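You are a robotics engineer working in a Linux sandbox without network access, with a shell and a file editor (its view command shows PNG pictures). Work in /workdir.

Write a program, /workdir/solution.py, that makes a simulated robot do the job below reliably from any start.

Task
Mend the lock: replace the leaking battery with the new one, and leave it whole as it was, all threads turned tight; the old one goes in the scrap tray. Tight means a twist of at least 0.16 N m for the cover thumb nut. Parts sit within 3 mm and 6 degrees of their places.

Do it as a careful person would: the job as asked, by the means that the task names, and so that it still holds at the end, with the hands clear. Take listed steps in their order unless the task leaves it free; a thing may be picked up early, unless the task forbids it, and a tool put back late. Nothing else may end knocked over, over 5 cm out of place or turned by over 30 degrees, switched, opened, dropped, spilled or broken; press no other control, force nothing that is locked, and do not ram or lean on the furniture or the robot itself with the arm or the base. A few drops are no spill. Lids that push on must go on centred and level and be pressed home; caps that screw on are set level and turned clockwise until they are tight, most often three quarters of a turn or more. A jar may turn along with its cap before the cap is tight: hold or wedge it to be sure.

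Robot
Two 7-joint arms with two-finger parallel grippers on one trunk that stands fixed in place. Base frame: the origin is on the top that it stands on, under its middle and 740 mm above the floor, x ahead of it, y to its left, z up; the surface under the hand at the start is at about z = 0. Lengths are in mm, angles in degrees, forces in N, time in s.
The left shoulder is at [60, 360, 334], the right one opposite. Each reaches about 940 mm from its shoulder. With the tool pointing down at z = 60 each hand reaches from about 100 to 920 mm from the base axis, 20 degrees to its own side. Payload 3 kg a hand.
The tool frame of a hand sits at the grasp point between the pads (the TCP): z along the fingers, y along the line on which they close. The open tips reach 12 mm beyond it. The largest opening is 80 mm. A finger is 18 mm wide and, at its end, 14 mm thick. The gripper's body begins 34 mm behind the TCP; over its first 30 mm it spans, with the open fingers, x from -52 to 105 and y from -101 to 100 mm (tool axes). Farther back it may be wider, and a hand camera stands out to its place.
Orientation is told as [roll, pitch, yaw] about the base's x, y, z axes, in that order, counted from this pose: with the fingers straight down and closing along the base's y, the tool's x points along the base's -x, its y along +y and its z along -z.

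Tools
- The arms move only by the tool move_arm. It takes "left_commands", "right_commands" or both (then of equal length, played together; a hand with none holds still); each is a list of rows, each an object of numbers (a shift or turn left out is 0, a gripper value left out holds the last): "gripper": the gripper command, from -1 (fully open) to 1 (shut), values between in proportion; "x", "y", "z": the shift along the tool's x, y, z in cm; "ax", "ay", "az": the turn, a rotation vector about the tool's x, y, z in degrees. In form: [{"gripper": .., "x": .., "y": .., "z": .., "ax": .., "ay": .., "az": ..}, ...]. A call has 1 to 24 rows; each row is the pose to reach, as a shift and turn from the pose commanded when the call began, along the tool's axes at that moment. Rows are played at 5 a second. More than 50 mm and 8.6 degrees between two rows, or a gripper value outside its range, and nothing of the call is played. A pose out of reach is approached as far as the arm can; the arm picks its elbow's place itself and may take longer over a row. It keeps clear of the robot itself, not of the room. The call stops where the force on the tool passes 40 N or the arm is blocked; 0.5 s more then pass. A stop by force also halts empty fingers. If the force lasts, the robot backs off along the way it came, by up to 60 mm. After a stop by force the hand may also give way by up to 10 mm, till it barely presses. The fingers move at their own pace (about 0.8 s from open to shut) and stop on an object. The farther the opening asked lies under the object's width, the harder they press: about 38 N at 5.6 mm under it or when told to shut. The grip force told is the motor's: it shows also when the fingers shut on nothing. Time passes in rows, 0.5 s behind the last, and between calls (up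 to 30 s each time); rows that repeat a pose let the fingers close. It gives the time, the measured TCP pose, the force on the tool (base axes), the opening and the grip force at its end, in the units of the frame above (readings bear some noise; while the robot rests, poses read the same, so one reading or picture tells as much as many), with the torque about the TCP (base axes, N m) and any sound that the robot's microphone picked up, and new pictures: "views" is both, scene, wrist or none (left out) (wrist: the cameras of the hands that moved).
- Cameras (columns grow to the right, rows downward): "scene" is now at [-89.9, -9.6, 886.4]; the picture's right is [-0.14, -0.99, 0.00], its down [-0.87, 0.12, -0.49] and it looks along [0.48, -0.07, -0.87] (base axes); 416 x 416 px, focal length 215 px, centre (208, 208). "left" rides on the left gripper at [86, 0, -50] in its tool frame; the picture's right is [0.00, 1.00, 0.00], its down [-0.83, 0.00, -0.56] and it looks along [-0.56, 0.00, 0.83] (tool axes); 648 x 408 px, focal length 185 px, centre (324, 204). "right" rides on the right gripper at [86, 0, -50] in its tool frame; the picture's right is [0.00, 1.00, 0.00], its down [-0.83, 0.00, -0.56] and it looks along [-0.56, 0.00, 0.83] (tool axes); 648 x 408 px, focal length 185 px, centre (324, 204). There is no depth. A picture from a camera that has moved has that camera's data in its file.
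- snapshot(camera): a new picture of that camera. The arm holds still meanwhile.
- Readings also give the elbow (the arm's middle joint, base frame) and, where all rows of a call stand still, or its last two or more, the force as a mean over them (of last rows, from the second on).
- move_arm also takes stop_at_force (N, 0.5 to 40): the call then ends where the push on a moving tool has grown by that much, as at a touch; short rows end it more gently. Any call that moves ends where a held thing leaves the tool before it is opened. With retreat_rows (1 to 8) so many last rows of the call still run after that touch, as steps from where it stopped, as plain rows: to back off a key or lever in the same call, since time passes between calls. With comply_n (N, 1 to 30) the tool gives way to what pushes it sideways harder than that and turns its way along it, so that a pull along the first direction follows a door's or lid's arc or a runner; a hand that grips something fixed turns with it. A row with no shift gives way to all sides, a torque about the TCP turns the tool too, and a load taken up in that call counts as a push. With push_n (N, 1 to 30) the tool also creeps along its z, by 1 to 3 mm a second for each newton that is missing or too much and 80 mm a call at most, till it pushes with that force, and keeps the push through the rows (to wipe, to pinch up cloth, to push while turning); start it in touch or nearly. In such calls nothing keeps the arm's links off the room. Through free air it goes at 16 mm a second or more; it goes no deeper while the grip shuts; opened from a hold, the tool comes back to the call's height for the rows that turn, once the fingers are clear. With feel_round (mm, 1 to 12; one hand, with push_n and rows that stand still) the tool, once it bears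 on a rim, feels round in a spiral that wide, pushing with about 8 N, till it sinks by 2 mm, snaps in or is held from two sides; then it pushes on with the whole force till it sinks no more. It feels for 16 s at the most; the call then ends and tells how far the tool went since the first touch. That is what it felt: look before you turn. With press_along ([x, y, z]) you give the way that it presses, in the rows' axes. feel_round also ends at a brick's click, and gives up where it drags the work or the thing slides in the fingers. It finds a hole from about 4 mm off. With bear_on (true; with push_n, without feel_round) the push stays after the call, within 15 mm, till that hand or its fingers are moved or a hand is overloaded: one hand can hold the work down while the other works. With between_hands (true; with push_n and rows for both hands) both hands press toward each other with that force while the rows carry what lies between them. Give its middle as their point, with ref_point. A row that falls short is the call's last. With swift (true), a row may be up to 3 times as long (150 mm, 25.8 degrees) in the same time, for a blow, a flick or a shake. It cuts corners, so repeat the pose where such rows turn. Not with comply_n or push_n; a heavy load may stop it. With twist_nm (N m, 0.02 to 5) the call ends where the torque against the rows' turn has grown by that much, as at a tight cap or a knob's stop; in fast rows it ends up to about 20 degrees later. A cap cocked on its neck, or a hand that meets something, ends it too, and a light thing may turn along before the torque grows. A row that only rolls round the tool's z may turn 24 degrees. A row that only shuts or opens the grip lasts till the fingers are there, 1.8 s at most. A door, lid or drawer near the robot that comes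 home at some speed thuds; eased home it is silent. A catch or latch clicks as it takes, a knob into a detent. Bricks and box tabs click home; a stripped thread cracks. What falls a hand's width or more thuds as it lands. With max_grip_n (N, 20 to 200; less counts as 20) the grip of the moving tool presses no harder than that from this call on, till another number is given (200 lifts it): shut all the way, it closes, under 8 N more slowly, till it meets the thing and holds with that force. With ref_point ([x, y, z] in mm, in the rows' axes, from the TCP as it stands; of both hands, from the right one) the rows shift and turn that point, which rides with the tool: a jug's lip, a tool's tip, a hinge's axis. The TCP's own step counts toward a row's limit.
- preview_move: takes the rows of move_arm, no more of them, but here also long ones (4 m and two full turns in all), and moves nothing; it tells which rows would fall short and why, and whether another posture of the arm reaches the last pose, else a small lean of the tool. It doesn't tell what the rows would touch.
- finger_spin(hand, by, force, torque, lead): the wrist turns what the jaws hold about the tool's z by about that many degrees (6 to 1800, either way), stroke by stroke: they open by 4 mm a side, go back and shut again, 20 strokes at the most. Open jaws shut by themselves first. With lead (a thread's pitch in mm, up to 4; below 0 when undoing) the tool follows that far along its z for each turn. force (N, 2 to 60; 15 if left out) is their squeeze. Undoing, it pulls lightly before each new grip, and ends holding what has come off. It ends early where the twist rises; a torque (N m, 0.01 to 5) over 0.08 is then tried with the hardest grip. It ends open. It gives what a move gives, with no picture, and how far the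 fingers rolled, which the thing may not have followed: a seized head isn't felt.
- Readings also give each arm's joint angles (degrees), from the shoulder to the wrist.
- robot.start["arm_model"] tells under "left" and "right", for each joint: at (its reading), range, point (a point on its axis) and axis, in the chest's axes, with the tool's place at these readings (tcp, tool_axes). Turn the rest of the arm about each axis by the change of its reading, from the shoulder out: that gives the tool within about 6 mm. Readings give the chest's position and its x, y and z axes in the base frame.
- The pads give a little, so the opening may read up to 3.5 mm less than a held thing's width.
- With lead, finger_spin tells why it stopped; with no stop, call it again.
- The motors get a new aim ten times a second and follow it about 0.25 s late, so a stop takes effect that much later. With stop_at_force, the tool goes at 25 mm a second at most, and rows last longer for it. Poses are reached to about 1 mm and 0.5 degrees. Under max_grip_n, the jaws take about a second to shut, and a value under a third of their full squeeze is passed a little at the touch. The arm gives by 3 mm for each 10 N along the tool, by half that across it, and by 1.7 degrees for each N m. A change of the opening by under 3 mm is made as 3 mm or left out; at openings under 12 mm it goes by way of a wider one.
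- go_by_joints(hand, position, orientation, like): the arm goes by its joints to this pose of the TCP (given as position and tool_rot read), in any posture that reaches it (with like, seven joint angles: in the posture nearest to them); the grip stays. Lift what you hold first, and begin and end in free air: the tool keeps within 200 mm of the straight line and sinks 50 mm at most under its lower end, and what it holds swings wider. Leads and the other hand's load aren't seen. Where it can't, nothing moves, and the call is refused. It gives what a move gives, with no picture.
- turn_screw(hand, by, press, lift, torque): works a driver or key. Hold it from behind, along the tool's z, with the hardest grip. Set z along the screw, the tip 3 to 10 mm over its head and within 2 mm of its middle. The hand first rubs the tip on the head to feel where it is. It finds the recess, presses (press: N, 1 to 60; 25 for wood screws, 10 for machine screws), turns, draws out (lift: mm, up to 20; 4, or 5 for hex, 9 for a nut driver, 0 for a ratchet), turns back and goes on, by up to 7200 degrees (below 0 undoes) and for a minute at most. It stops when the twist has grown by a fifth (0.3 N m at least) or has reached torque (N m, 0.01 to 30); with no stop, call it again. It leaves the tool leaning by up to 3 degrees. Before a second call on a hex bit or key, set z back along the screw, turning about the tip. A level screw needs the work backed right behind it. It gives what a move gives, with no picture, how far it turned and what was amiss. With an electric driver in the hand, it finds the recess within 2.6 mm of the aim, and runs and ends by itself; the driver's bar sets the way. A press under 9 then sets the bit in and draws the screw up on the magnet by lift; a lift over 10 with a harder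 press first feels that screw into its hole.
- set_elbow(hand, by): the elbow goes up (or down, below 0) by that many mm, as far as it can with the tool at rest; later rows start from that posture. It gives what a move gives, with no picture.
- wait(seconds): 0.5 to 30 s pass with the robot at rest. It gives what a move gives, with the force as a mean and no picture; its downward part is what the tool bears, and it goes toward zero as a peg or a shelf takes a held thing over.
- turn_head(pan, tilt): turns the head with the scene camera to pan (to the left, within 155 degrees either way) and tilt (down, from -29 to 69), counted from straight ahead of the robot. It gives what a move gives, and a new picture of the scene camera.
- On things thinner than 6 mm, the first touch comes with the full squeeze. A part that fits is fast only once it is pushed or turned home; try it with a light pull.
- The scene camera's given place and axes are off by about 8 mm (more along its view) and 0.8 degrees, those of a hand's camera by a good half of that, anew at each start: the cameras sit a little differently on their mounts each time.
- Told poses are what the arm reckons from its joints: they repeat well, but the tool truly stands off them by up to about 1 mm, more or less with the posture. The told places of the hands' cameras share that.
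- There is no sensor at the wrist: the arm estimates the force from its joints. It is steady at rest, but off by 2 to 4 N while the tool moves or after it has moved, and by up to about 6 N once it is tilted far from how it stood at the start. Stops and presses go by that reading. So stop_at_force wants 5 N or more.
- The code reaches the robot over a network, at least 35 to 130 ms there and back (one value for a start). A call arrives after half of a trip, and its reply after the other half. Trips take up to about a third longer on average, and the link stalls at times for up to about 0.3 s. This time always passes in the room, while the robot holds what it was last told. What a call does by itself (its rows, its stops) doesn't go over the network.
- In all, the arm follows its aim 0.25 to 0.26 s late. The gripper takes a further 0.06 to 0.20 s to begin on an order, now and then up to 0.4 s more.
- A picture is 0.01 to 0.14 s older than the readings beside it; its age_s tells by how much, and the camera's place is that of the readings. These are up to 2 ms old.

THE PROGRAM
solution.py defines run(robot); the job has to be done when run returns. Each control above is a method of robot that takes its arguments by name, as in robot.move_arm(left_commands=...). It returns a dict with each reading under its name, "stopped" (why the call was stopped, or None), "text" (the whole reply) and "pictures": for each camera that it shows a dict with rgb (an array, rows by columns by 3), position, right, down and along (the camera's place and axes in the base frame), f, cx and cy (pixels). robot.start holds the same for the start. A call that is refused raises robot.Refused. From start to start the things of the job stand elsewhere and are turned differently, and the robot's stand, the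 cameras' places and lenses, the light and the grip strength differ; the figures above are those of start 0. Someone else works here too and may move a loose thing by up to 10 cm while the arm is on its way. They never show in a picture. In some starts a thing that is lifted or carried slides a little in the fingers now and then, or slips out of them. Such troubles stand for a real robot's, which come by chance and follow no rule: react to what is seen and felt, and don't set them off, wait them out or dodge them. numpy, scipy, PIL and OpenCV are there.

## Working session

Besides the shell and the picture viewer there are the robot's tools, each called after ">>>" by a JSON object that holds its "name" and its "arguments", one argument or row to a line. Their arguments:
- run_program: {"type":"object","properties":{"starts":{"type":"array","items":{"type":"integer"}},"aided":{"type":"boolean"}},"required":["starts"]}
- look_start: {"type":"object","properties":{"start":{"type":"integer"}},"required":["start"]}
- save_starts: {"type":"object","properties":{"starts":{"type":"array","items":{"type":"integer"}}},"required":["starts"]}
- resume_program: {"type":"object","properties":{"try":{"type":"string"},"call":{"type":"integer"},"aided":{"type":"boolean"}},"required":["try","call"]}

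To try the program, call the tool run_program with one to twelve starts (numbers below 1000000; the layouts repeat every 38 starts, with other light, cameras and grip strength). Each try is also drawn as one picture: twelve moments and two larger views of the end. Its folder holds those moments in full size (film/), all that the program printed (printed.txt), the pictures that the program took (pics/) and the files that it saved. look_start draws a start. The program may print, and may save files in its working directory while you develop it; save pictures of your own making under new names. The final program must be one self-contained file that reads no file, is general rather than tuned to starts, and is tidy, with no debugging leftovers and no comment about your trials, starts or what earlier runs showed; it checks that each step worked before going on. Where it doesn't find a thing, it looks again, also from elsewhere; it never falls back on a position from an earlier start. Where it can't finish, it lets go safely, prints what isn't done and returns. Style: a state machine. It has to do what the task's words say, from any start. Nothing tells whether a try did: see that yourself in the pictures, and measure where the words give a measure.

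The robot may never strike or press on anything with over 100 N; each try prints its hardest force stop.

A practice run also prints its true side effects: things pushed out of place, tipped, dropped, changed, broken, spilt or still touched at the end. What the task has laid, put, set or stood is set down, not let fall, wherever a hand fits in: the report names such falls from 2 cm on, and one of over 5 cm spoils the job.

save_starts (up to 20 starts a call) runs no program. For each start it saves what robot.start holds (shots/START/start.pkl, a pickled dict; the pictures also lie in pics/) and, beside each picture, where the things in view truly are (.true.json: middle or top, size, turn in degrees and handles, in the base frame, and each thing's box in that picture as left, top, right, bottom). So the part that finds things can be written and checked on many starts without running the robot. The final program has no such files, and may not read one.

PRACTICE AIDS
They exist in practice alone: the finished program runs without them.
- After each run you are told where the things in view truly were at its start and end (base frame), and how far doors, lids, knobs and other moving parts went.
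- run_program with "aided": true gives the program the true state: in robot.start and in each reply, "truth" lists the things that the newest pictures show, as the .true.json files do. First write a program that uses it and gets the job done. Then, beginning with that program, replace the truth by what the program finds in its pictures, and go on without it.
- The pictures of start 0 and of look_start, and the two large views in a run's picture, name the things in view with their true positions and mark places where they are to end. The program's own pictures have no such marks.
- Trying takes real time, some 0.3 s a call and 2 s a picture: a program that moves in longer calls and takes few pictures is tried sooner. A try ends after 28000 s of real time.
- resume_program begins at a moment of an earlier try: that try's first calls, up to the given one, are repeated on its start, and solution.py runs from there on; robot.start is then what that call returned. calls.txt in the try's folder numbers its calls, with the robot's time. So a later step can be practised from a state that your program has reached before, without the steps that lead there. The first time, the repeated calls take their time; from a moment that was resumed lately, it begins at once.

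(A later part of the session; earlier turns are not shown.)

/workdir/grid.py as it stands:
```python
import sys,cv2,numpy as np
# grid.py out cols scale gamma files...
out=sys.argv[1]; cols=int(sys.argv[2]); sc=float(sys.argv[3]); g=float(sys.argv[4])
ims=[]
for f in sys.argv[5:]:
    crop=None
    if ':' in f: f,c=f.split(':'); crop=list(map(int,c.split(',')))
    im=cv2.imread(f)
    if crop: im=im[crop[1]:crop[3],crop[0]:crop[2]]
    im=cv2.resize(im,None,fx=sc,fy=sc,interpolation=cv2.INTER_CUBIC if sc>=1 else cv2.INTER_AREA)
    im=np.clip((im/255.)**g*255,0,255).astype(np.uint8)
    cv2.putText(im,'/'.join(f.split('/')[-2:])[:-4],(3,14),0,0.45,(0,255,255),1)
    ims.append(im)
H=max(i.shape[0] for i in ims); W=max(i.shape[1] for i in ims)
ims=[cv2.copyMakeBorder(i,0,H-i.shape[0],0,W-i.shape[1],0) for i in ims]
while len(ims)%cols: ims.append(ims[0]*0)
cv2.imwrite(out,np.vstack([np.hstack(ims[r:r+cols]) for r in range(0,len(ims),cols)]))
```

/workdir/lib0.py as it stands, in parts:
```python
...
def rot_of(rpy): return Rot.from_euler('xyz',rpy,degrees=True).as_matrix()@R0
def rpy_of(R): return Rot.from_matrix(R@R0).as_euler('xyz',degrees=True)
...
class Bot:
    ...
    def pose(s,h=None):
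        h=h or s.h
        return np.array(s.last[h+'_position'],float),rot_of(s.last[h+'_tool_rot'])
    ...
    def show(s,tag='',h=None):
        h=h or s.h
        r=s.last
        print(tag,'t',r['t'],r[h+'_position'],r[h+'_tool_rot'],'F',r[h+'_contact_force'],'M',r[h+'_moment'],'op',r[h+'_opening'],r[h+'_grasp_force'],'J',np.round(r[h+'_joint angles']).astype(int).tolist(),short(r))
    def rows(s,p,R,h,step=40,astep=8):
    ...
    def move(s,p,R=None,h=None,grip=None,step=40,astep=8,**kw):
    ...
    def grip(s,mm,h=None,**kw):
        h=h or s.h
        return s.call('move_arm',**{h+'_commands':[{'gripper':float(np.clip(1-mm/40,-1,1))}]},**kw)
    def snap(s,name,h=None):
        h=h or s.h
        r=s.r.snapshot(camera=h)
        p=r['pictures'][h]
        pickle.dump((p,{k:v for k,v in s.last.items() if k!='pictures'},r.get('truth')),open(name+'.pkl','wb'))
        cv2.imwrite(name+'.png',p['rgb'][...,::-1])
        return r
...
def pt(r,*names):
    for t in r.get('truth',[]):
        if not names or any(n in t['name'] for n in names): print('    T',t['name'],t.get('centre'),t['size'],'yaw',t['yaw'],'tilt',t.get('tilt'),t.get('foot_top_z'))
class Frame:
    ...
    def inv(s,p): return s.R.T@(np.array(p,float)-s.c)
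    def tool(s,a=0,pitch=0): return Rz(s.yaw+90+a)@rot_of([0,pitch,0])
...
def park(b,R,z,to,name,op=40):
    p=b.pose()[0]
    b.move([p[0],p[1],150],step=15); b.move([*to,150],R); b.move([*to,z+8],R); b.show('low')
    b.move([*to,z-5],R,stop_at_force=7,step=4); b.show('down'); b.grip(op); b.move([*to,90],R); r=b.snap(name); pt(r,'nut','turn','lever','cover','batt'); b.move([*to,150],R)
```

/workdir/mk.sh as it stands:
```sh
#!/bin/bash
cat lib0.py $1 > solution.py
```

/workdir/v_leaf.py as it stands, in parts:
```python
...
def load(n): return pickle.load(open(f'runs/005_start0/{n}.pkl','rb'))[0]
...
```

```bash
cd /workdir; d=$(ls -d runs/*|tail -1); sed 's/left joints allow a turn about the tool.s z of://; s/| stops so far.*N//' $d/printed.txt | cut -c1-250; tail -3 $d/calls.txt
```

```text
low t 258.9 [469.4, 259.7, 20.1] [-0.2, 0.1, -12.9] F [0.1, -1.0, -0.6] M [-0.1, 0.01, 0.2] op 24.2 37.4 J [37, 24, -16, 147, 36, 12, -26]  [260.0, -170.0] 
down t 260.3 [469.5, 259.8, 12.1] [-0.2, 0.1, -12.9] F [-0.1, -1.8, -0.9] M [0.18, 0.0, 0.3] op 24.2 37.5 J [36, 26, -15, 147, 37, 11, -27]  [260.0, -170.0]  (the readings are from after the stop); the commanded pose is now the measured one
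    T new battery [264.0, -368.0, 17.0] [105.0, 30.0, 17.0] yaw -15.0 tilt 0 [8.0, 25.0]
    T lock cover [356.0, -110.0, 55.0] [270.0, 58.0, 36.0] yaw -103.0 tilt 0 [37.0, 73.0]
    T cover thumb nut [469.0, 260.0, 7.0] [25.0, 25.0, 14.0] yaw 73.0 tilt 0 [0.0, 14.0]
    T thumb turn [480.0, 318.0, 11.0] [13.0, 32.0, 22.0] yaw -103.0 tilt 0 [0.0, 22.0]
    T door lever [551.0, 388.0, 21.0] [23.0, 126.0, 42.0] yaw -103.0 tilt 0 [0.0, 42.0]
 t 267.3 [382.0, 2.7, 87.7] [0.0, 0.0, -12.9] F [-0.1, -1.0, 0.0] M [-0.03, 0.11, 0.19] op 40.0 0.0 J [68, 17, -18, 141, 13, 24, 26]  [290.0, -120.0] 
pre t 268.9 [382.3, 3.0, 87.5] [0.1, 0.2, -113.5] F [0.8, -1.1, 0.5] M [0.04, 0.14, 0.31] op 40.0 0.0 J [49, 16, -1, 141, 0, 23, -66]  [190.0, -220.0] 
grip t 270.1 [381.5, 3.1, 87.2] [0.0, 0.2, -112.8] F [-1.5, -0.1, 0.4] M [0.08, 0.09, 0.07] op 23.8 37.8 J [50, 16, -1, 141, 0, 23, -65]  [190.0, -220.0] 
fwd t 273.1 [381.4, 4.3, 88.5] [0.1, 0.0, 116.7] F [-2.2, 5.9, -0.2] M [-0.1, 0.32, 0.24] op 22.4 38.5 J [124, 52, -72, 135, 71, 53, 119] left hand out of reach, approached as far as the arm can: row 10 (row 10: the arm would meet the robot's body; s
back t 277.9 [382.3, 3.1, 88.0] [-0.1, 0.3, -172.0] F [-0.1, -0.8, -1.4] M [0.0, 0.03, 0.08] op 32.6 0.1 J [88, 20, -37, 140, 28, 26, -144]  [130.0, -280.0] 
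grip t 279.1 [381.9, 3.5, 88.0] [-0.1, 0.2, -171.6] F [-0.1, 0.3, -1.0] M [0.14, -0.05, 0.11] op 24.0 37.8 J [89, 20, -37, 140, 28, 26, -143]  [130.0, -280.0] 
fwd t 282.1 [381.9, 3.4, 88.9] [0.2, -0.1, 116.5] F [-0.6, -0.1, -0.7] M [-0.2, -0.18, 0.0] op 24.0 37.7 J [124, 53, -72, 135, 71, 53, 118]  [360.0, 0.0] 
back t 286.1 [382.2, 3.0, 88.9] [-0.2, 0.4, -172.0] F [0.2, -1.1, -0.5] M [-0.07, -0.04, 0.02] op 33.0 0.2 J [89, 20, -37, 140, 28, 26, -144]  [130.0, -280.0] 
grip t 287.1 [382.6, 3.4, 89.1] [-0.3, -0.1, -171.7] F [0.3, 1.0, -0.5] M [-0.04, -0.06, 0.29] op 22.4 38.1 J [89, 20, -37, 140, 28, 27, -144]  [130.0, -280.0] 
fwd t 290.0 [382.2, 2.8, 90.0] [0.1, -0.1, 116.5] F [1.3, -0.8, -0.3] M [-0.05, 0.2, 0.08] op 22.4 37.7 J [125, 53, -72, 135, 71, 54, 118]  [360.0, 0.0] 
back t 294.2 [381.8, 3.2, 89.9] [0.1, 0.2, -172.1] F [-1.0, -1.4, -0.4] M [0.02, -0.05, 0.23] op 32.6 0.1 J [90, 20, -38, 140, 28, 26, -144]  [130.0, -280.0] 
grip t 295.4 [381.8, 3.5, 89.9] [0.1, 0.2, -171.4] F [-1.1, -0.5, -0.2] M [0.09, 0.08, 0.09] op 24.0 38.0 J [90, 20, -38, 140, 29, 26, -144]  [130.0, -280.0] 
fwd t 298.3 [381.8, 3.4, 90.8] [0.1, -0.2, 116.5] F [1.3, -0.2, 0.4] M [-0.15, 0.25, 0.04] op 24.0 38.3 J [125, 53, -73, 135, 71, 54, 119]  [360.0, 0.0] 
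back t 302.8 [381.7, 3.6, 90.6] [0.1, 0.1, -172.1] F [1.3, -0.9, -0.1] M [-0.21, 0.18, 0.09] op 33.0 0.1 J [90, 20, -38, 140, 29, 27, -145]  [130.0, -280.0] 
grip t 303.8 [381.9, 3.6, 90.6] [0.0, 0.1, -171.3] F [0.4, 2.0, -0.1] M [-0.11, 0.12, 0.18] op 22.4 38.4 J [90, 20, -39, 140, 29, 27, -144]  [130.0, -280.0] 
fwd t 306.7 [382.0, 3.3, 91.6] [0.1, 0.1, 116.7] F [0.0, -1.1, -1.1] M [0.25, -0.1, 0.18] op 22.4 37.8 J [125, 54, -73, 135, 72, 54, 118]  [360.0, 0.0] 
back t 310.7 [381.8, 2.9, 91.2] [-0.1, 0.1, -171.8] F [0.7, -0.5, -0.2] M [-0.04, 0.14, 0.16] op 32.6 0.1 J [90, 20, -38, 140, 28, 27, -144]  [80.0, -280.0] 
grip t 311.7 [381.9, 3.5, 91.1] [-0.2, 0.1, -171.7] F [0.5, 1.7, -0.4] M [0.12, 0.17, 0.09] op 24.0 38.1 J [90, 20, -38, 140, 28, 27, -144]  [80.0, -280.0] 
fwd t 314.7 [381.9, 3.4, 92.1] [0.0, -0.1, 116.6] F [0.9, 2.2, 0.3] M [-0.15, 0.21, 0.12] op 24.0 37.5 J [125, 54, -73, 135, 72, 55, 118]  [360.0, 0.0] 
back t 319.2 [381.8, 2.7, 92.5] [0.2, 0.2, -171.9] F [0.9, -1.2, -0.9] M [-0.03, 0.15, 0.08] op 33.0 0.1 J [92, 20, -40, 140, 29, 27, -145]  [80.0, -280.0] 
grip t 320.1 [381.9, 3.6, 92.2] [0.1, 0.2, -171.6] F [0.7, 1.7, -0.5] M [0.04, 0.21, 0.08] op 22.4 38.1 J [92, 20, -40, 140, 29, 27, -144]  [80.0, -280.0] 
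fwd t 323.1 [381.9, 3.5, 93.4] [0.1, 0.0, 116.9] F [0.6, 3.8, -1.1] M [-0.08, 0.33, 0.07] op 22.4 37.9 J [125, 53, -73, 135, 71, 54, 119]  [360.0, 0.0] 
back t 327.1 [381.9, 2.5, 93.0] [-0.3, 0.0, -172.1] F [0.0, -1.1, -0.6] M [-0.16, 0.08, 0.04] op 32.6 0.1 J [90, 20, -39, 140, 28, 28, -144]  [80.0, -280.0] 
grip t 328.1 [381.9, 3.8, 93.3] [-0.4, -0.1, -171.3] F [0.1, 1.8, 0.3] M [0.1, 0.13, 0.13] op 24.0 37.7 J [90, 20, -39, 140, 28, 28, -143]  [80.0, -280.0] 
fwd t 331.1 [382.1, 3.0, 93.7] [-0.1, -0.1, 116.7] F [0.8, -1.6, -0.9] M [0.06, 0.18, 0.25] op 24.0 37.9 J [125, 53, -73, 135, 71, 54, 119]  [360.0, 0.0] 
pull t 331.9 [381.7, 3.2, 96.7] [-0.1, -0.2, 116.6] F [1.5, -1.5, -1.1] M [0.07, 0.2, -0.04] op 24.0 37.7 J [126, 53, -74, 135, 71, 54, 119]  [360.0, 0.0] 
    T cover thumb nut [381.0, 3.0, 89.0] [25.0, 25.0, 14.0] yaw 23.0 tilt 0 [82.0, 96.0]
    T cover thumb nut [469.0, 260.0, 7.0] [25.0, 25.0, 14.0] yaw 73.0 tilt 0 [0.0, 14.0]
97 331.1 s move_arm
98 331.9 s move_arm
99 332.0 s snapshot
```

```bash
cd /workdir; cat > e7.py <<'E'
def run(robot):
    b=Bot(robot,'left')
    b.last={**b.last,**robot.wait(seconds=0.5)}
    L=Frame([355.6,-110],-103)
    R=L.tool()
    p=b.pose()[0]; b.move([p[0],p[1],150],step=10)
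    park(b,R,13,(470,215),'nutpark')
    b.move(L.p(0,0,150),R); b.snap('c00')
    R=L.tool(-90)
    b.move(L.p(0,0,130),R,grip=74); b.snap('c0'); b.show()
    b.move(L.p(0,0,68),R); b.grip(0); b.show('grip'); b.snap('c1')
    for z in (72,80,90,100):
        b.move(L.p(0,0,z),R,step=5); b.show('up')
    b.move(L.p(0,0,145),R); r=b.snap('c2'); pt(r,'cover','batt','strap','clamp','bar')
    park(b,R,31,(190,-30),'coverpark',74)
    b.move(L.p(-30,0,170),L.tool()); r=b.snap('i0'); pt(r)
    b.move(L.p(-30,0,115),L.tool()); r=b.snap('i1')
    b.move(L.p(-30,0,115),L.tool(0,25)); r=b.snap('i2')
    b.move(L.p(-30,0,125),L.tool(-90)); r=b.snap('i3')
    b.move(L.p(-30,0,125),L.tool(90)); r=b.snap('i4')
    b.move(L.p(-30,0,170),L.tool())
    b.move(L.p(-100,-100,170),L.tool(),grip=0)
    b.move(L.p(-100,-70,25),L.tool()); b.show('low')
    for w in (-64,-63,-62,-61,-60,-59):
        b.move(L.p(-100,w,25),L.tool()); b.show('push')
    b.move(L.p(-100,-80,25),L.tool());b.move(L.p(-100,-80,150),L.tool()); r=b.snap('i5'); pt(r,'door lock')
E
./mk.sh e7.py;  python3 grid.py v/a.png 3 0.9 0.7 runs/009_start0/{n0,n1,nutpark,m0,m1}.png runs/009_start0/film/11*.png
```

```text
(no output)
```

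View /workdir/v/a.png

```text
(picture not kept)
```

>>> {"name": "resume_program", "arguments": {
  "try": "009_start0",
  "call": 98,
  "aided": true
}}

```text
start 0: the program ran to its end; ended at 394 s after 53 calls; force stops 3, the hardest at 57 N; side effects: none; picture: runs/010_start0/film.png
truly, at the start (base frame, mm): door lock middle [356.0, -110.0, 48.0], turned -103.0 degrees; new battery middle [264.0, -368.0, 17.0], turned -15.0 degrees; lock cover middle [356.0, -110.0, 55.0], turned -103.0 degrees; door lever middle [401.0, -147.0, 95.0], turned -103.0 degrees; lock scrap top [338.0, 192.0, 4.0], turned -77.0 degrees; leaflet middle [605.0, -238.0, 133.0], turned -97.0 degrees; parts board middle [265.0, -415.0, 4.0], turned -110.0 degrees; scrap tray middle [338.0, 192.0, 15.0], turned -77.0 degrees
truly, at the end (base frame, mm): door lock middle [356.0, -109.0, 48.0], turned -103.0 degrees; new battery middle [264.0, -368.0, 17.0], turned -15.0 degrees; battery clamp middle [361.0, -88.0, 63.0], turned -103.0 degrees; lock cover middle [191.0, -32.0, 18.0], turned -103.0 degrees; thumb turn middle [480.0, 318.0, 11.0], turned -103.0 degrees; door lever middle [551.0, 388.0, 21.0], turned -103.0 degrees; leaking battery middle [367.0, -63.0, 50.0], turned -103.0 degrees; lock scrap top [338.0, 192.0, 4.0], turned -77.0 degrees; scrap tray middle [338.0, 192.0, 15.0], turned -77.0 degrees; parts board middle [265.0, -415.0, 4.0], turned -110.0 degrees; leaflet middle [605.0, -238.0, 133.0], turned -97.0 degrees
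66.0, -63.0, 50.0] [105.0, 30.0, 17.0] yaw -103.0 tilt 0 [41.0, 58.0]
    T lock scrap None [144.0, 94.0] yaw -77.0 tilt None None
    T leaflet [605.0, -238.0, 133.0] [420.0, 193.0, 265.0] yaw -97.0 tilt 0 [0.0, 265.0]
    T scrap tray [338.0, 192.0, 15.0] [150.0, 100.0, 30.0] yaw -77.0 tilt 0 [0.0, 30.0]
    T parts board [265.0, -415.0, 4.0] [150.0, 90.0, 8.0] yaw -110.0 tilt 0 [0.0, 8.0]
low t 386.2 [255.1, -93.8, 12.5] [-0.3, -0.1, 47.8] F [-0.7, -0.2, 0.4] M [-0.09, -0.04, 0.3] op 0.0 0.1 J [-11, 82, 72, 128, -95, 70, -195] left joints allow a turn about the tool's z of: [10.0, -310.0] | stops so far: 4, the hardest at 57 N | stopped in row 4 (left hand): the force on the tool passed its limit at 57 N (the readings are from after the stop); the commanded pose is now the measured one
push t 387.2 [268.3, -74.3, 14.4] [-0.2, 0.2, 35.5] F [-1.9, -0.3, -1.0] M [-0.1, 0.0, -0.1] op 0.0 0.1 J [-14, 80, 71, 131, -94, 69, -209] left hand out of reach, approached as far as the arm can: row 2 (row 2: joint 7 at its end (1 is at the shoulder); short by 5.0 mm and 3.0 degrees) | left joints allow a turn about the tool's z of: [0.0, -330.0] | stops so far: 4, the hardest at 57 N
push t 388.0 [268.7, -74.1, 14.4] [-0.1, 0.0, 35.3] F [-1.8, -2.1, -1.4] M [-0.02, -0.1, -0.16] op 0.0 0.1 J [-14, 78, 71, 131, -94, 68, -209] left joints allow a turn about the tool's z of: [0.0, -330.0] | stops so far: 4, the hardest at 57 N
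push t 388.8 [268.9, -73.9, 14.4] [-0.1, 0.0, 35.1] F [-2.5, -2.2, -1.1] M [-0.04, -0.04, -0.36] op 0.0 0.1 J [-13, 76, 70, 131, -92, 66, -209] left joints allow a turn about the tool's z of: [0.0, -330.0] | stops so far: 4, the hardest at 57 N
push t 389.6 [269.2, -73.7, 14.4] [-0.1, 0.0, 34.9] F [-4.2, -1.5, -1.3] M [-0.09, -0.2, -0.38] op 0.0 0.0 J [-12, 74, 69, 131, -91, 63, -209] left joints allow a turn about the tool's z of: [0.0, -330.0] | stops so far: 4, the hardest at 57 N
push t 390.4 [269.7, -73.1, 14.7] [0.0, -0.1, 34.6] F [-3.8, -4.7, -1.8] M [0.08, -0.15, -0.48] op 0.0 0.0 J [-12, 74, 69, 131, -91, 63, -210] left joints allow a turn about the tool's z of: [0.0, -330.0] | stops so far: 4, the hardest at 57 N
push t 391.1 [269.8, -72.8, 14.8] [0.0, -0.1, 34.5] F [-4.1, -5.1, -2.3] M [0.08, -0.12, -0.4] op 0.0 0.1 J [-12, 73, 69, 131, -91, 63, -210] left joints allow a turn about the tool's z of: [0.0, -330.0] | stops so far: 4, the hardest at 57 N
    T door lock [356.0, -109.0, 48.0] [300.0, 110.0, 96.0] yaw -103.0 tilt 0 [0.0, 96.0]
```

```bash
cd /workdir; cat > pr.sh <<'E'
#!/bin/bash
d=${1:-$(ls -d runs/*|tail -1)}
sed "s/[a-z]* joints allow a turn about the tool.s z of: \[[^]]*\]//; s/| stops so far: [0-9]*, the hardest at [0-9]* N//" $d/printed.txt | cut -c1-${2:-260}
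E
chmod +x pr.sh; ./pr.sh
```

```text
low t 340.2 [471.1, 214.0, 12.2] [-0.1, 0.0, -13.2] F [0.1, -0.4, 0.6] M [-0.01, 0.04, 0.07] op 24.2 37.8 J [82, 43, -51, 139, 75, 33, -45]   | stopped in row 4 (left hand): the force on the tool passed its limit at 40 N (the readings are from after the stop);
down t 341.4 [471.3, 213.7, 12.1] [0.0, 0.0, -13.1] F [0.6, -0.8, 1.3] M [-0.03, 0.0, 0.13] op 24.2 38.1 J [82, 43, -50, 139, 74, 33, -44]   | stopped in row 2 (left hand): the force on the tool changed by as much as was asked; the commanded pose now lies on t
    T new battery [264.0, -368.0, 17.0] [105.0, 30.0, 17.0] yaw -15.0 tilt 0 [8.0, 25.0]
    T lock cover [356.0, -110.0, 55.0] [270.0, 58.0, 36.0] yaw -103.0 tilt 0 [37.0, 73.0]
    T cover thumb nut [472.0, 213.0, 7.0] [25.0, 25.0, 14.0] yaw -109.0 tilt 0 [0.0, 14.0]
    T cover thumb nut [469.0, 261.0, 7.0] [25.0, 25.0, 14.0] yaw 72.0 tilt 0 [0.0, 14.0]
    T thumb turn [480.0, 318.0, 11.0] [13.0, 32.0, 22.0] yaw -103.0 tilt 0 [0.0, 22.0]
    T door lever [551.0, 388.0, 21.0] [23.0, 126.0, 42.0] yaw -103.0 tilt 0 [0.0, 42.0]
 t 349.9 [356.9, -110.3, 130.2] [-0.3, 0.0, -102.9] F [0.8, -1.3, -0.3] M [-0.02, 0.08, 0.27] op 74.1 0.1 J [112, 33, -54, 124, 40, 43, -72]  
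grip t 352.7 [356.2, -109.4, 68.1] [-0.2, -0.1, -102.8] F [-2.1, 0.5, 2.9] M [-0.29, 0.09, 0.06] op 57.9 38.2 J [106, 40, -47, 122, 48, 39, -77]  
up t 353.6 [356.3, -109.8, 71.4] [-0.2, 0.0, -102.8] F [0.4, -0.4, -2.6] M [-0.03, 0.17, 0.15] op 57.9 37.7 J [106, 39, -47, 122, 48, 39, -77]  
up t 354.5 [356.6, -109.7, 80.0] [-0.2, 0.0, -102.8] F [0.3, -0.8, -2.5] M [-0.03, -0.08, 0.12] op 57.9 37.4 J [107, 38, -48, 123, 46, 40, -76]  
up t 355.5 [356.5, -109.6, 89.8] [-0.2, 0.0, -102.8] F [0.8, -0.8, -2.4] M [0.04, 0.15, 0.05] op 57.9 37.9 J [108, 37, -49, 123, 45, 40, -75]  
up t 356.5 [356.1, -109.7, 100.5] [-0.2, 0.0, -102.9] F [0.4, -0.6, -2.9] M [-0.32, 0.17, 0.03] op 57.9 37.8 J [109, 36, -50, 123, 44, 41, -74]  
    T new battery [264.0, -368.0, 17.0] [105.0, 30.0, 17.0] yaw -15.0 tilt 0 [8.0, 25.0]
    T lock cover [356.0, -109.0, 132.0] [270.0, 58.0, 36.0] yaw -103.0 tilt 0 [114.0, 150.0]
low t 362.3 [191.3, -30.5, 38.8] [-0.1, 0.0, -102.9] F [-0.1, 0.9, -3.1] M [-0.16, -0.13, 0.13] op 57.9 38.4 J [109, 22, -29, 149, 44, 16, -63]  
down t 363.8 [191.2, -31.6, 31.3] [-0.2, 0.0, -102.8] F [0.0, 1.3, -2.9] M [-0.27, 0.14, 0.14] op 57.9 38.4 J [108, 23, -27, 148, 45, 15, -65]   | stopped in row 4 (left hand): the force on the tool changed by as much as was asked; the commanded pose now lies 
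    T new battery [264.0, -368.0, 17.0] [105.0, 30.0, 17.0] yaw -15.0 tilt 0 [8.0, 25.0]
    T battery clamp [361.0, -88.0, 63.0] [18.0, 50.0, 10.0] yaw -103.0 tilt 0 [58.0, 68.0]
    T lock cover [191.0, -32.0, 18.0] [270.0, 58.0, 36.0] yaw -103.0 tilt 0 [0.0, 36.0]
    T leaking battery [366.0, -63.0, 50.0] [105.0, 30.0, 17.0] yaw -103.0 tilt 0 [41.0, 58.0]
    T door lock [356.0, -110.0, 48.0] [300.0, 110.0, 96.0] yaw -103.0 tilt 0 [0.0, 96.0]
    T new battery [264.0, -368.0, 17.0] [105.0, 30.0, 17.0] yaw -15.0 tilt 0 [8.0, 25.0]
    T battery clamp [361.0, -88.0, 63.0] [18.0, 50.0, 10.0] yaw -103.0 tilt 0 [58.0, 68.0]
    T lock cover [191.0, -32.0, 18.0] [270.0, 58.0, 36.0] yaw -103.0 tilt 0 [0.0, 36.0]
    T cover thumb nut [472.0, 213.0, 7.0] [25.0, 25.0, 14.0] yaw -109.0 tilt 0 [0.0, 14.0]
    T cover thumb nut [469.0, 261.0, 7.0] [25.0, 25.0, 14.0] yaw 72.0 tilt 0 [0.0, 14.0]
    T thumb turn [480.0, 318.0, 11.0] [13.0, 32.0, 22.0] yaw -103.0 tilt 0 [0.0, 22.0]
    T door lever [551.0, 388.0, 21.0] [23.0, 126.0, 42.0] yaw -103.0 tilt 0 [0.0, 42.0]
    T leaking battery [366.0, -63.0, 50.0] [105.0, 30.0, 17.0] yaw -103.0 tilt 0 [41.0, 58.0]
    T lock scrap None [144.0, 94.0] yaw -77.0 tilt None None
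    T leaflet [605.0, -238.0, 133.0] [420.0, 193.0, 265.0] yaw -97.0 tilt 0 [0.0, 265.0]
    T scrap tray [338.0, 192.0, 15.0] [150.0, 100.0, 30.0] yaw -77.0 tilt 0 [0.0, 30.0]
    T parts board [265.0, -415.0, 4.0] [150.0, 90.0, 8.0] yaw -110.0 tilt 0 [0.0, 8.0]
low t 386.2 [255.1, -93.8, 12.5] [-0.3, -0.1, 47.8] F [-0.7, -0.2, 0.4] M [-0.09, -0.04, 0.3] op 0.0 0.1 J [-11, 82, 72, 128, -95, 70, -195]   | stopped in row 4 (left hand): the force on the tool passed its limit at 57 N (the readings are from after the stop)
push t 387.2 [268.3, -74.3, 14.4] [-0.2, 0.2, 35.5] F [-1.9, -0.3, -1.0] M [-0.1, 0.0, -0.1] op 0.0 0.1 J [-14, 80, 71, 131, -94, 69, -209] left hand out of reach, approached as far as the arm can: row 2 (row 2: joint 7 at its end (1 is at the shoulder); short
push t 388.0 [268.7, -74.1, 14.4] [-0.1, 0.0, 35.3] F [-1.8, -2.1, -1.4] M [-0.02, -0.1, -0.16] op 0.0 0.1 J [-14, 78, 71, 131, -94, 68, -209]  
push t 388.8 [268.9, -73.9, 14.4] [-0.1, 0.0, 35.1] F [-2.5, -2.2, -1.1] M [-0.04, -0.04, -0.36] op 0.0 0.1 J [-13, 76, 70, 131, -92, 66, -209]  
push t 389.6 [269.2, -73.7, 14.4] [-0.1, 0.0, 34.9] F [-4.2, -1.5, -1.3] M [-0.09, -0.2, -0.38] op 0.0 0.0 J [-12, 74, 69, 131, -91, 63, -209]  
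push t 390.4 [269.7, -73.1, 14.7] [0.0, -0.1, 34.6] F [-3.8, -4.7, -1.8] M [0.08, -0.15, -0.48] op 0.0 0.0 J [-12, 74, 69, 131, -91, 63, -210]  
push t 391.1 [269.8, -72.8, 14.8] [0.0, -0.1, 34.5] F [-4.1, -5.1, -2.3] M [0.08, -0.12, -0.4] op 0.0 0.1 J [-12, 73, 69, 131, -91, 63, -210]  
    T door lock [356.0, -109.0, 48.0] [300.0, 110.0, 96.0] yaw -103.0 tilt 0 [0.0, 96.0]
```

```bash
cd /workdir; python3 grid.py v/a.png 2 1.35 0.7 runs/010_start0/{c2,coverpark,i0,i1,i2,i3}.png; sed -n 99,110p runs/010_start0/calls.txt
```

```text
99 333.0 s wait
100 333.9 s move_arm
101 334.7 s move_arm
102 338.8 s move_arm
103 340.2 s move_arm
104 341.4 s move_arm
105 342.4 s move_arm
106 343.4 s move_arm
107 343.4 s snapshot
108 344.5 s move_arm
109 346.8 s move_arm
110 346.9 s snapshot
```

View /workdir/v/a.png

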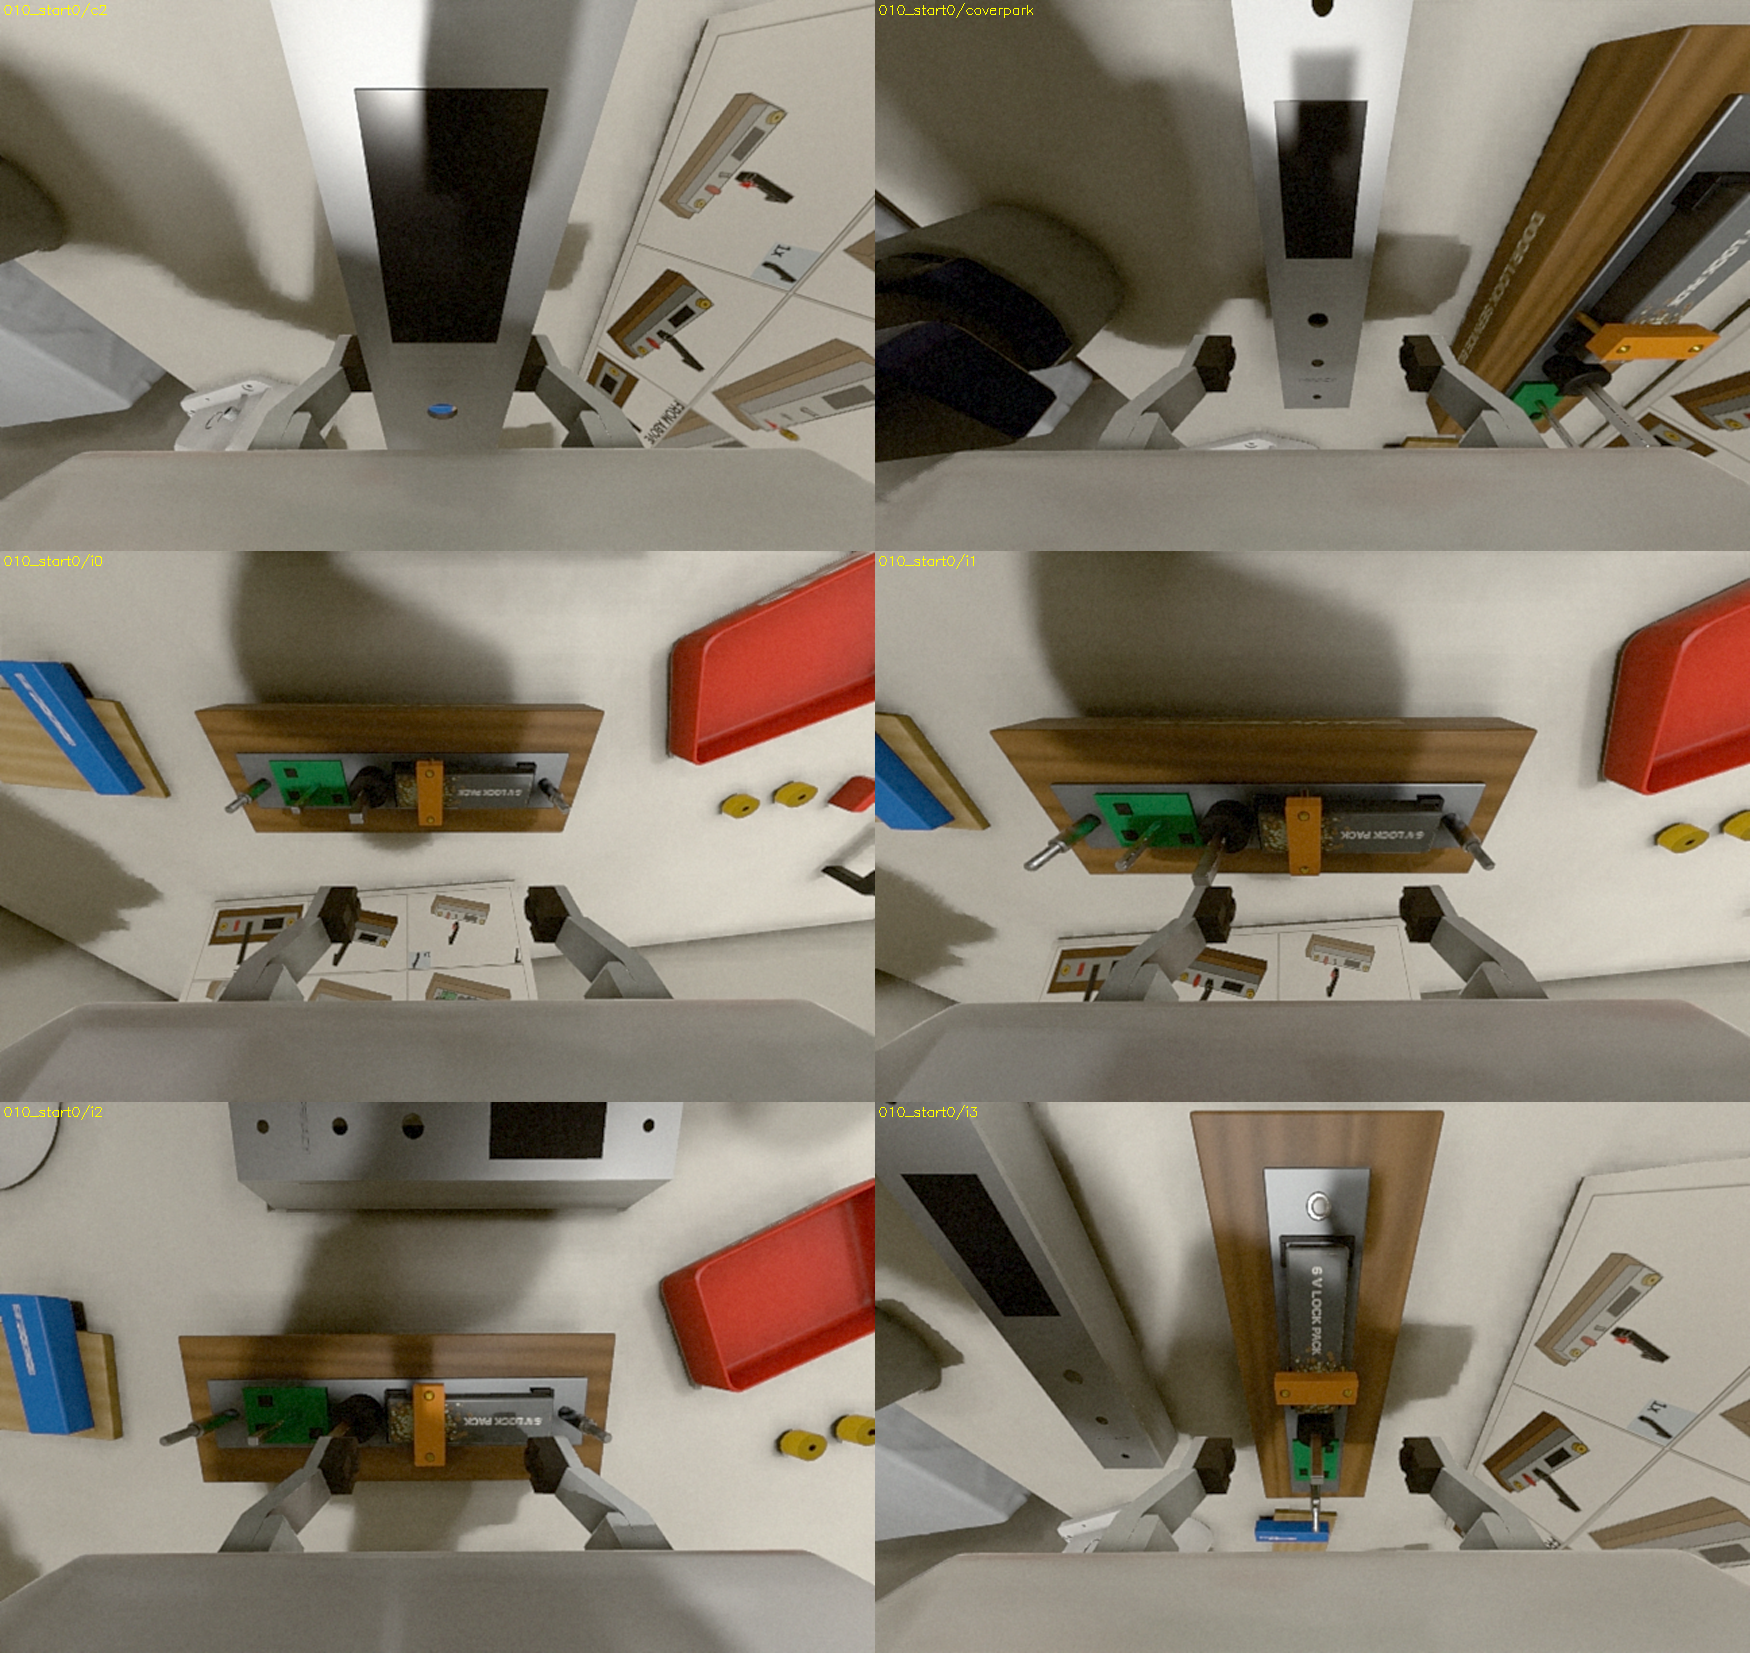

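```bash
cd /workdir; cat > kin0.py <<'E'
class Kin:
    def __init__(s,m,chest):
        s.at=np.array(m['at']); s.lo,s.hi=np.array(m['range']).T
        s.pt=np.array(m['point'])+chest; s.ax=np.array(m['axis']); s.ax/=np.linalg.norm(s.ax,axis=1)[:,None]
        s.tcp=np.array(m['tcp'])+chest; s.R=np.array(m['tool_axes']).T
    def fk(s,q):
        R=np.eye(3); t=np.zeros(3); P=[];A=[]
        Rs=Rot.from_rotvec(s.ax*np.radians(q-s.at)[:,None]).as_matrix()
        for i in range(7):
            P.append(R@s.pt[i]+t); A.append(R@s.ax[i])
            t=t+R@(s.pt[i]-Rs[i]@s.pt[i]); R=R@Rs[i]
        return R@s.tcp+t,R@s.R,np.array(P),np.array(A)
    def ik(s,p,R,q,it=60,margin=3):
        q=np.array(q,float)
        for k in range(it):
            x,Q,P,A=s.fk(q)
            e=np.r_[(p-x)/300,Rot.from_matrix(R@Q.T).as_rotvec()]
            if np.linalg.norm(e)<1e-3: return q
            J=np.vstack([np.cross(A,x-P).T/300,A.T])
            dq=J.T@np.linalg.solve(J@J.T+1e-3*np.eye(6),e)
            dq*=min(1,0.4/np.abs(dq).max())
            q=np.clip(q+np.degrees(dq),s.lo+margin,s.hi-margin)
        return None
E
cat lib0.py kin0.py > k_t.py; cat >> k_t.py <<'E'
d=pickle.load(open('shots/0/start.pkl','rb'))
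K={h:Kin(d['arm_model'][h],np.array(d['chest position'])) for h in('left','right')}
import glob
for f in sorted(glob.glob('runs/010_start0/*.pkl'))[:6]:
    p,r,t=pickle.load(open(f,'rb'))
    x,Q,_,_=K['left'].fk(np.array(r['left_joint angles']))
    print(np.round(x-r['left_position'],1),np.round(rpy_of(Q)-r['left_tool_rot'],1), np.round(rot_of(r['left_tool_rot']).T@(p['position']-r['left_position']),2))
rng=np.random.default_rng(0)
k=K['right']
for r in (170,200,230,260,290):
    sols=[]
    for i in range(150):
        q=k.ik(np.array([60+r,-360,17.]),rot_of([0,0,0]),rng.uniform(k.lo,k.hi))
        if q is not None: sols.append(q)
    sols=np.array(sols); m=np.minimum(sols-k.lo,k.hi-sols)[:,:6].min(1)
    print(r,len(sols))
    for i in np.argsort(-m)[:5]: print('   ',np.round(sols[i]),round(m[i]),np.round(k.fk(sols[i])[2][[3,4]]).tolist())
for s in range(0,8):
    d=pickle.load(open(f'shots/{s}/start.pkl','rb'))
    for h in('left','right'):
        p=d['pictures'][h]; R=rot_of(d[h+'_tool_rot'])
        print(s,h,p['f'],np.round(R.T@(p['position']-d[h+'_position']),1),np.round(R.T@p['along'],3),end=' ')
    print(d['pictures']['scene']['f'],d['pictures']['scene']['position'])
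E
python3 k_t.py
```

```text
[ 0.2 -0.2  0.3] [ 0.1 -0.  -0. ] [ 8.572e+01  1.000e-02 -5.040e+01]
[-0.1  0.4 -0.2] [0.  0.  0.1] [ 85.81  -0.39 -50.3 ]
[-0.1 -0.8  0.3] [ 0.1 -0.   0. ] [ 85.24   0.33 -50.55]
[-0.3 -0.7  0.4] [ 0.1 -0.   0. ] [ 85.48   0.35 -50.4 ]
[-0.3 -0.1 -0.1] [-0.  0.  0.] [ 85.28   0.25 -50.4 ]
[-0.3 -0.1 -0.2] [-0. -0.  0.] [ 85.74  -0.73 -50.5 ]
170 7
    [  25.   17.   -7.  166.  145.    4. -127.] 8 [[219.0, -296.0, 612.0], [283.0, -290.0, 224.0]]
    [  33.   17.  -11.  167.  140.    5. -118.] 7 [[212.0, -282.0, 612.0], [272.0, -282.0, 224.0]]
    [ -35.   17.   13.  168. -139.    6.  116.] 6 [[210.0, -442.0, 612.0], [269.0, -439.0, 224.0]]
    [ -35.   17.   13.  168. -139.    6.  116.] 6 [[210.0, -442.0, 612.0], [269.0, -439.0, 224.0]]
    [ -35.   17.   13.  168. -139.    6.  116.] 6 [[210.0, -442.0, 612.0], [269.0, -439.0, 224.0]]
200 7
    [ -24.   18.    5.  164. -133.    2.  114.] 10 [[222.0, -425.0, 610.0], [295.0, -441.0, 224.0]]
    [  26.   18.   -6.  164.  131.    2. -111.] 10 [[220.0, -291.0, 610.0], [292.0, -278.0, 224.0]]
    [  26.   18.   -6.  164.  131.    3. -111.] 10 [[220.0, -290.0, 610.0], [291.0, -278.0, 224.0]]
    [  28.   18.   -8.  164.  130.    3. -109.] 10 [[218.0, -287.0, 610.0], [289.0, -277.0, 224.0]]
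    [  35.   18.  -12.  165.  126.    5. -103.] 9 [[212.0, -276.0, 611.0], [281.0, -274.0, 224.0]]
230 34
    [   4.   21.    8.  156.  143.   -5. -132.] 18 [[246.0, -335.0, 601.0], [348.0, -294.0, 224.0]]
    [   3.   21.    8.  155.  146.   -5. -135.] 18 [[247.0, -337.0, 600.0], [352.0, -298.0, 224.0]]
    [  13.   19.    5.  160.  125.   -2. -108.] 14 [[234.0, -314.0, 606.0], [317.0, -276.0, 224.0]]
    [ -17.   19.   -2.  161. -121.   -1.  103.] 13 [[230.0, -415.0, 607.0], [309.0, -446.0, 224.0]]
    [  18.   18.    1.  162.  120.   -0. -101.] 12 [[228.0, -303.0, 608.0], [306.0, -273.0, 224.0]]
260 70
    [  -3.   23.   12.  149.  149.   -9. -141.] 15 [[260.0, -354.0, 592.0], [388.0, -305.0, 224.0]]
    [  3.  20.  15. 160. 105.  -5. -89.] 14 [[240.0, -330.0, 605.0], [318.0, -272.0, 224.0]]
    [  -4.   19.  -14.  160. -104.   -5.   87.] 14 [[239.0, -393.0, 605.0], [316.0, -448.0, 224.0]]
    [ 29.  18.  -9. 162.  99.   3. -78.] 12 [[221.0, -285.0, 608.0], [302.0, -274.0, 224.0]]
    [-32.  19.  12. 162. -99.   4.  77.] 12 [[218.0, -440.0, 608.0], [301.0, -446.0, 224.0]]
290 77
    [ -15.   26.   28.  149.  122.  -14. -113.] 19 [[267.0, -377.0, 586.0], [384.0, -279.0, 224.0]]
    [ 61.  25. -40. 161.  91.  16. -66.] 13 [[198.0, -218.0, 594.0], [315.0, -279.0, 224.0]]
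    [-127.  -23.  147.  161.   89.   12.  -66.] 13 [[206.0, -238.0, 599.0], [314.0, -279.0, 224.0]]
    [ 62.  25. -41. 161.  91.  16. -66.] 13 [[196.0, -216.0, 593.0], [315.0, -279.0, 224.0]]
    [-105.  -31.  129.  161.   93.   24.  -66.] 13 [[176.0, -175.0, 577.0], [314.0, -280.0, 224.0]]
0 left 185.0 [ 86.1  -0.8 -50.5] [-0.562  0.002  0.828] 0 right 185.0 [ 86.3  -1.  -50.1] [-0.561  0.001  0.828] 215.2 [-89.9  -9.6 886.4]
1 left 185.0 [ 86.3   0.1 -50.5] [-0.563  0.     0.827] 1 right 185.0 [ 86.4   0.6 -50.1] [-0.562  0.     0.827] 164.2 [-93.6 -12.8 883.6]
2 left 185.0 [ 86.9  -0.6 -50.4] [-0.561 -0.     0.828] 2 right 185.0 [ 87.3   0.1 -50.1] [-0.561 -0.001  0.828] 155.7 [-95.3  -4.1 881.2]
3 left 185.0 [ 86.7   0.5 -50.5] [-0.563  0.002  0.827] 3 right 185.0 [ 86.4   0.6 -50.4] [-0.562  0.001  0.827] 195.7 [-97.  -11.  880.5]
4 left 185.0 [ 86.8   0.2 -50.3] [-0.562  0.001  0.827] 4 right 185.0 [ 86.7   0.4 -50.3] [-0.562  0.     0.827] 207.5 [-95.9 -16.4 882.3]
5 left 185.0 [ 86.3  -0.6 -50.6] [-0.563  0.     0.827] 5 right 185.0 [ 86.9  -0.5 -50.2] [-0.562 -0.001  0.827] 216.0 [-94.2 -18.9 884.3]
6 left 185.0 [ 85.8  -0.1 -50.3] [-0.563 -0.001  0.827] 6 right 185.0 [ 85.6  -0.4 -50.4] [-0.563 -0.002  0.826] 193.7 [-96.2 -15.9 880.1]
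7 left 185.0 [ 86.3   0.7 -50.6] [-0.561 -0.001  0.828] 7 right 185.0 [ 86.2   0.8 -50.1] [-0.562  0.     0.827] 170.9 [-102.1  -14.5  877.4]
```

```bash
cd /workdir; cat > e8.py <<'E'
def run(robot):
    b=Bot(robot,'left')
    T={t['name']:t for t in robot.start['truth']}
    L=Frame(T['door lock']['centre'],T['door lock']['yaw'])
    R=L.tool()
    b.move([420,-480,300],h='right')
    if abs(L.yaw+103)<0.1:
        for r in (170,200,230,260,290):
            for yaw in (0,90):
                p0,Rc=b.pose('right'); p=np.array([60+r,-360,17]); Q=rot_of([0,0,yaw]); rows=[]
                for pp in (p+[0,0,120],p):
                    d=Rc.T@(pp-p0)/10; w=Rot.from_matrix(Rc.T@Q).as_rotvec(degrees=True)
                    rows.append(dict(zip(('x','y','z','ax','ay','az'),map(float,np.r_[d,w]))))
                rr=robot.preview_move(right_commands=rows); print(r,yaw,rr['text'],list(rr.keys()))
    b.move([450,100,260],R,grip=80)
    b.move(L.p(0,0,200),R); b.show(); b.snap('k0')
    b.move(L.p(0,-30,170),L.tool(0,20)); b.show(); b.snap('k1')
    b.move(L.p(0,0,190),L.tool(60)); b.show(); b.snap('k2')
    b.move(L.p(0,0,190),L.tool(-60)); b.show(); b.snap('k3')
    b.move(L.p(26,0,140),R); b.show(); b.snap('s00')
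    if abs(L.yaw+103)<0.1:
        for k,(dl,dw) in enumerate([(0.3,0),(0.6,0),(0.9,0),(1.2,0),(1.5,0),(1.2,0),(0.9,0),(0.6,0),(0.3,0),(0,0),(0,0.5),(0,1),(0,1.5),(0,1),(0,.5),(0,0)]):
            b.move(L.p(26+dl,dw,140),R); r=b.snap('s%02d'%(k+1)); print(dl,dw,np.round(L.inv(b.pose()[0]),2),np.round(L.inv(r['pictures']['left']['position']),2),b.last['left_joint angles'])
    b.move(L.p(26,0,140),R,grip=36); b.move(L.p(26,0,100),R,step=20); b.grip(0); b.show('grip'); r=b.snap('g0'); pt(r,'lever')
    b.move(L.p(26,0,140),R,step=10); b.show('up'); r=b.snap('g1'); pt(r,'lever')
    b.move(L.p(26,0,105),R,step=10); b.show('dn')
    b.move(L.p(26,0,95),R,step=3,stop_at_force=15); b.show('dn'); r=b.snap('g2'); pt(r,'lever')
    b.grip(36); b.show('rel'); b.move(L.p(26,0,150),R); r=b.snap('g3'); pt(r,'lever','door lock')
E
./mk.sh e8.py
```

```text
(no output)
```

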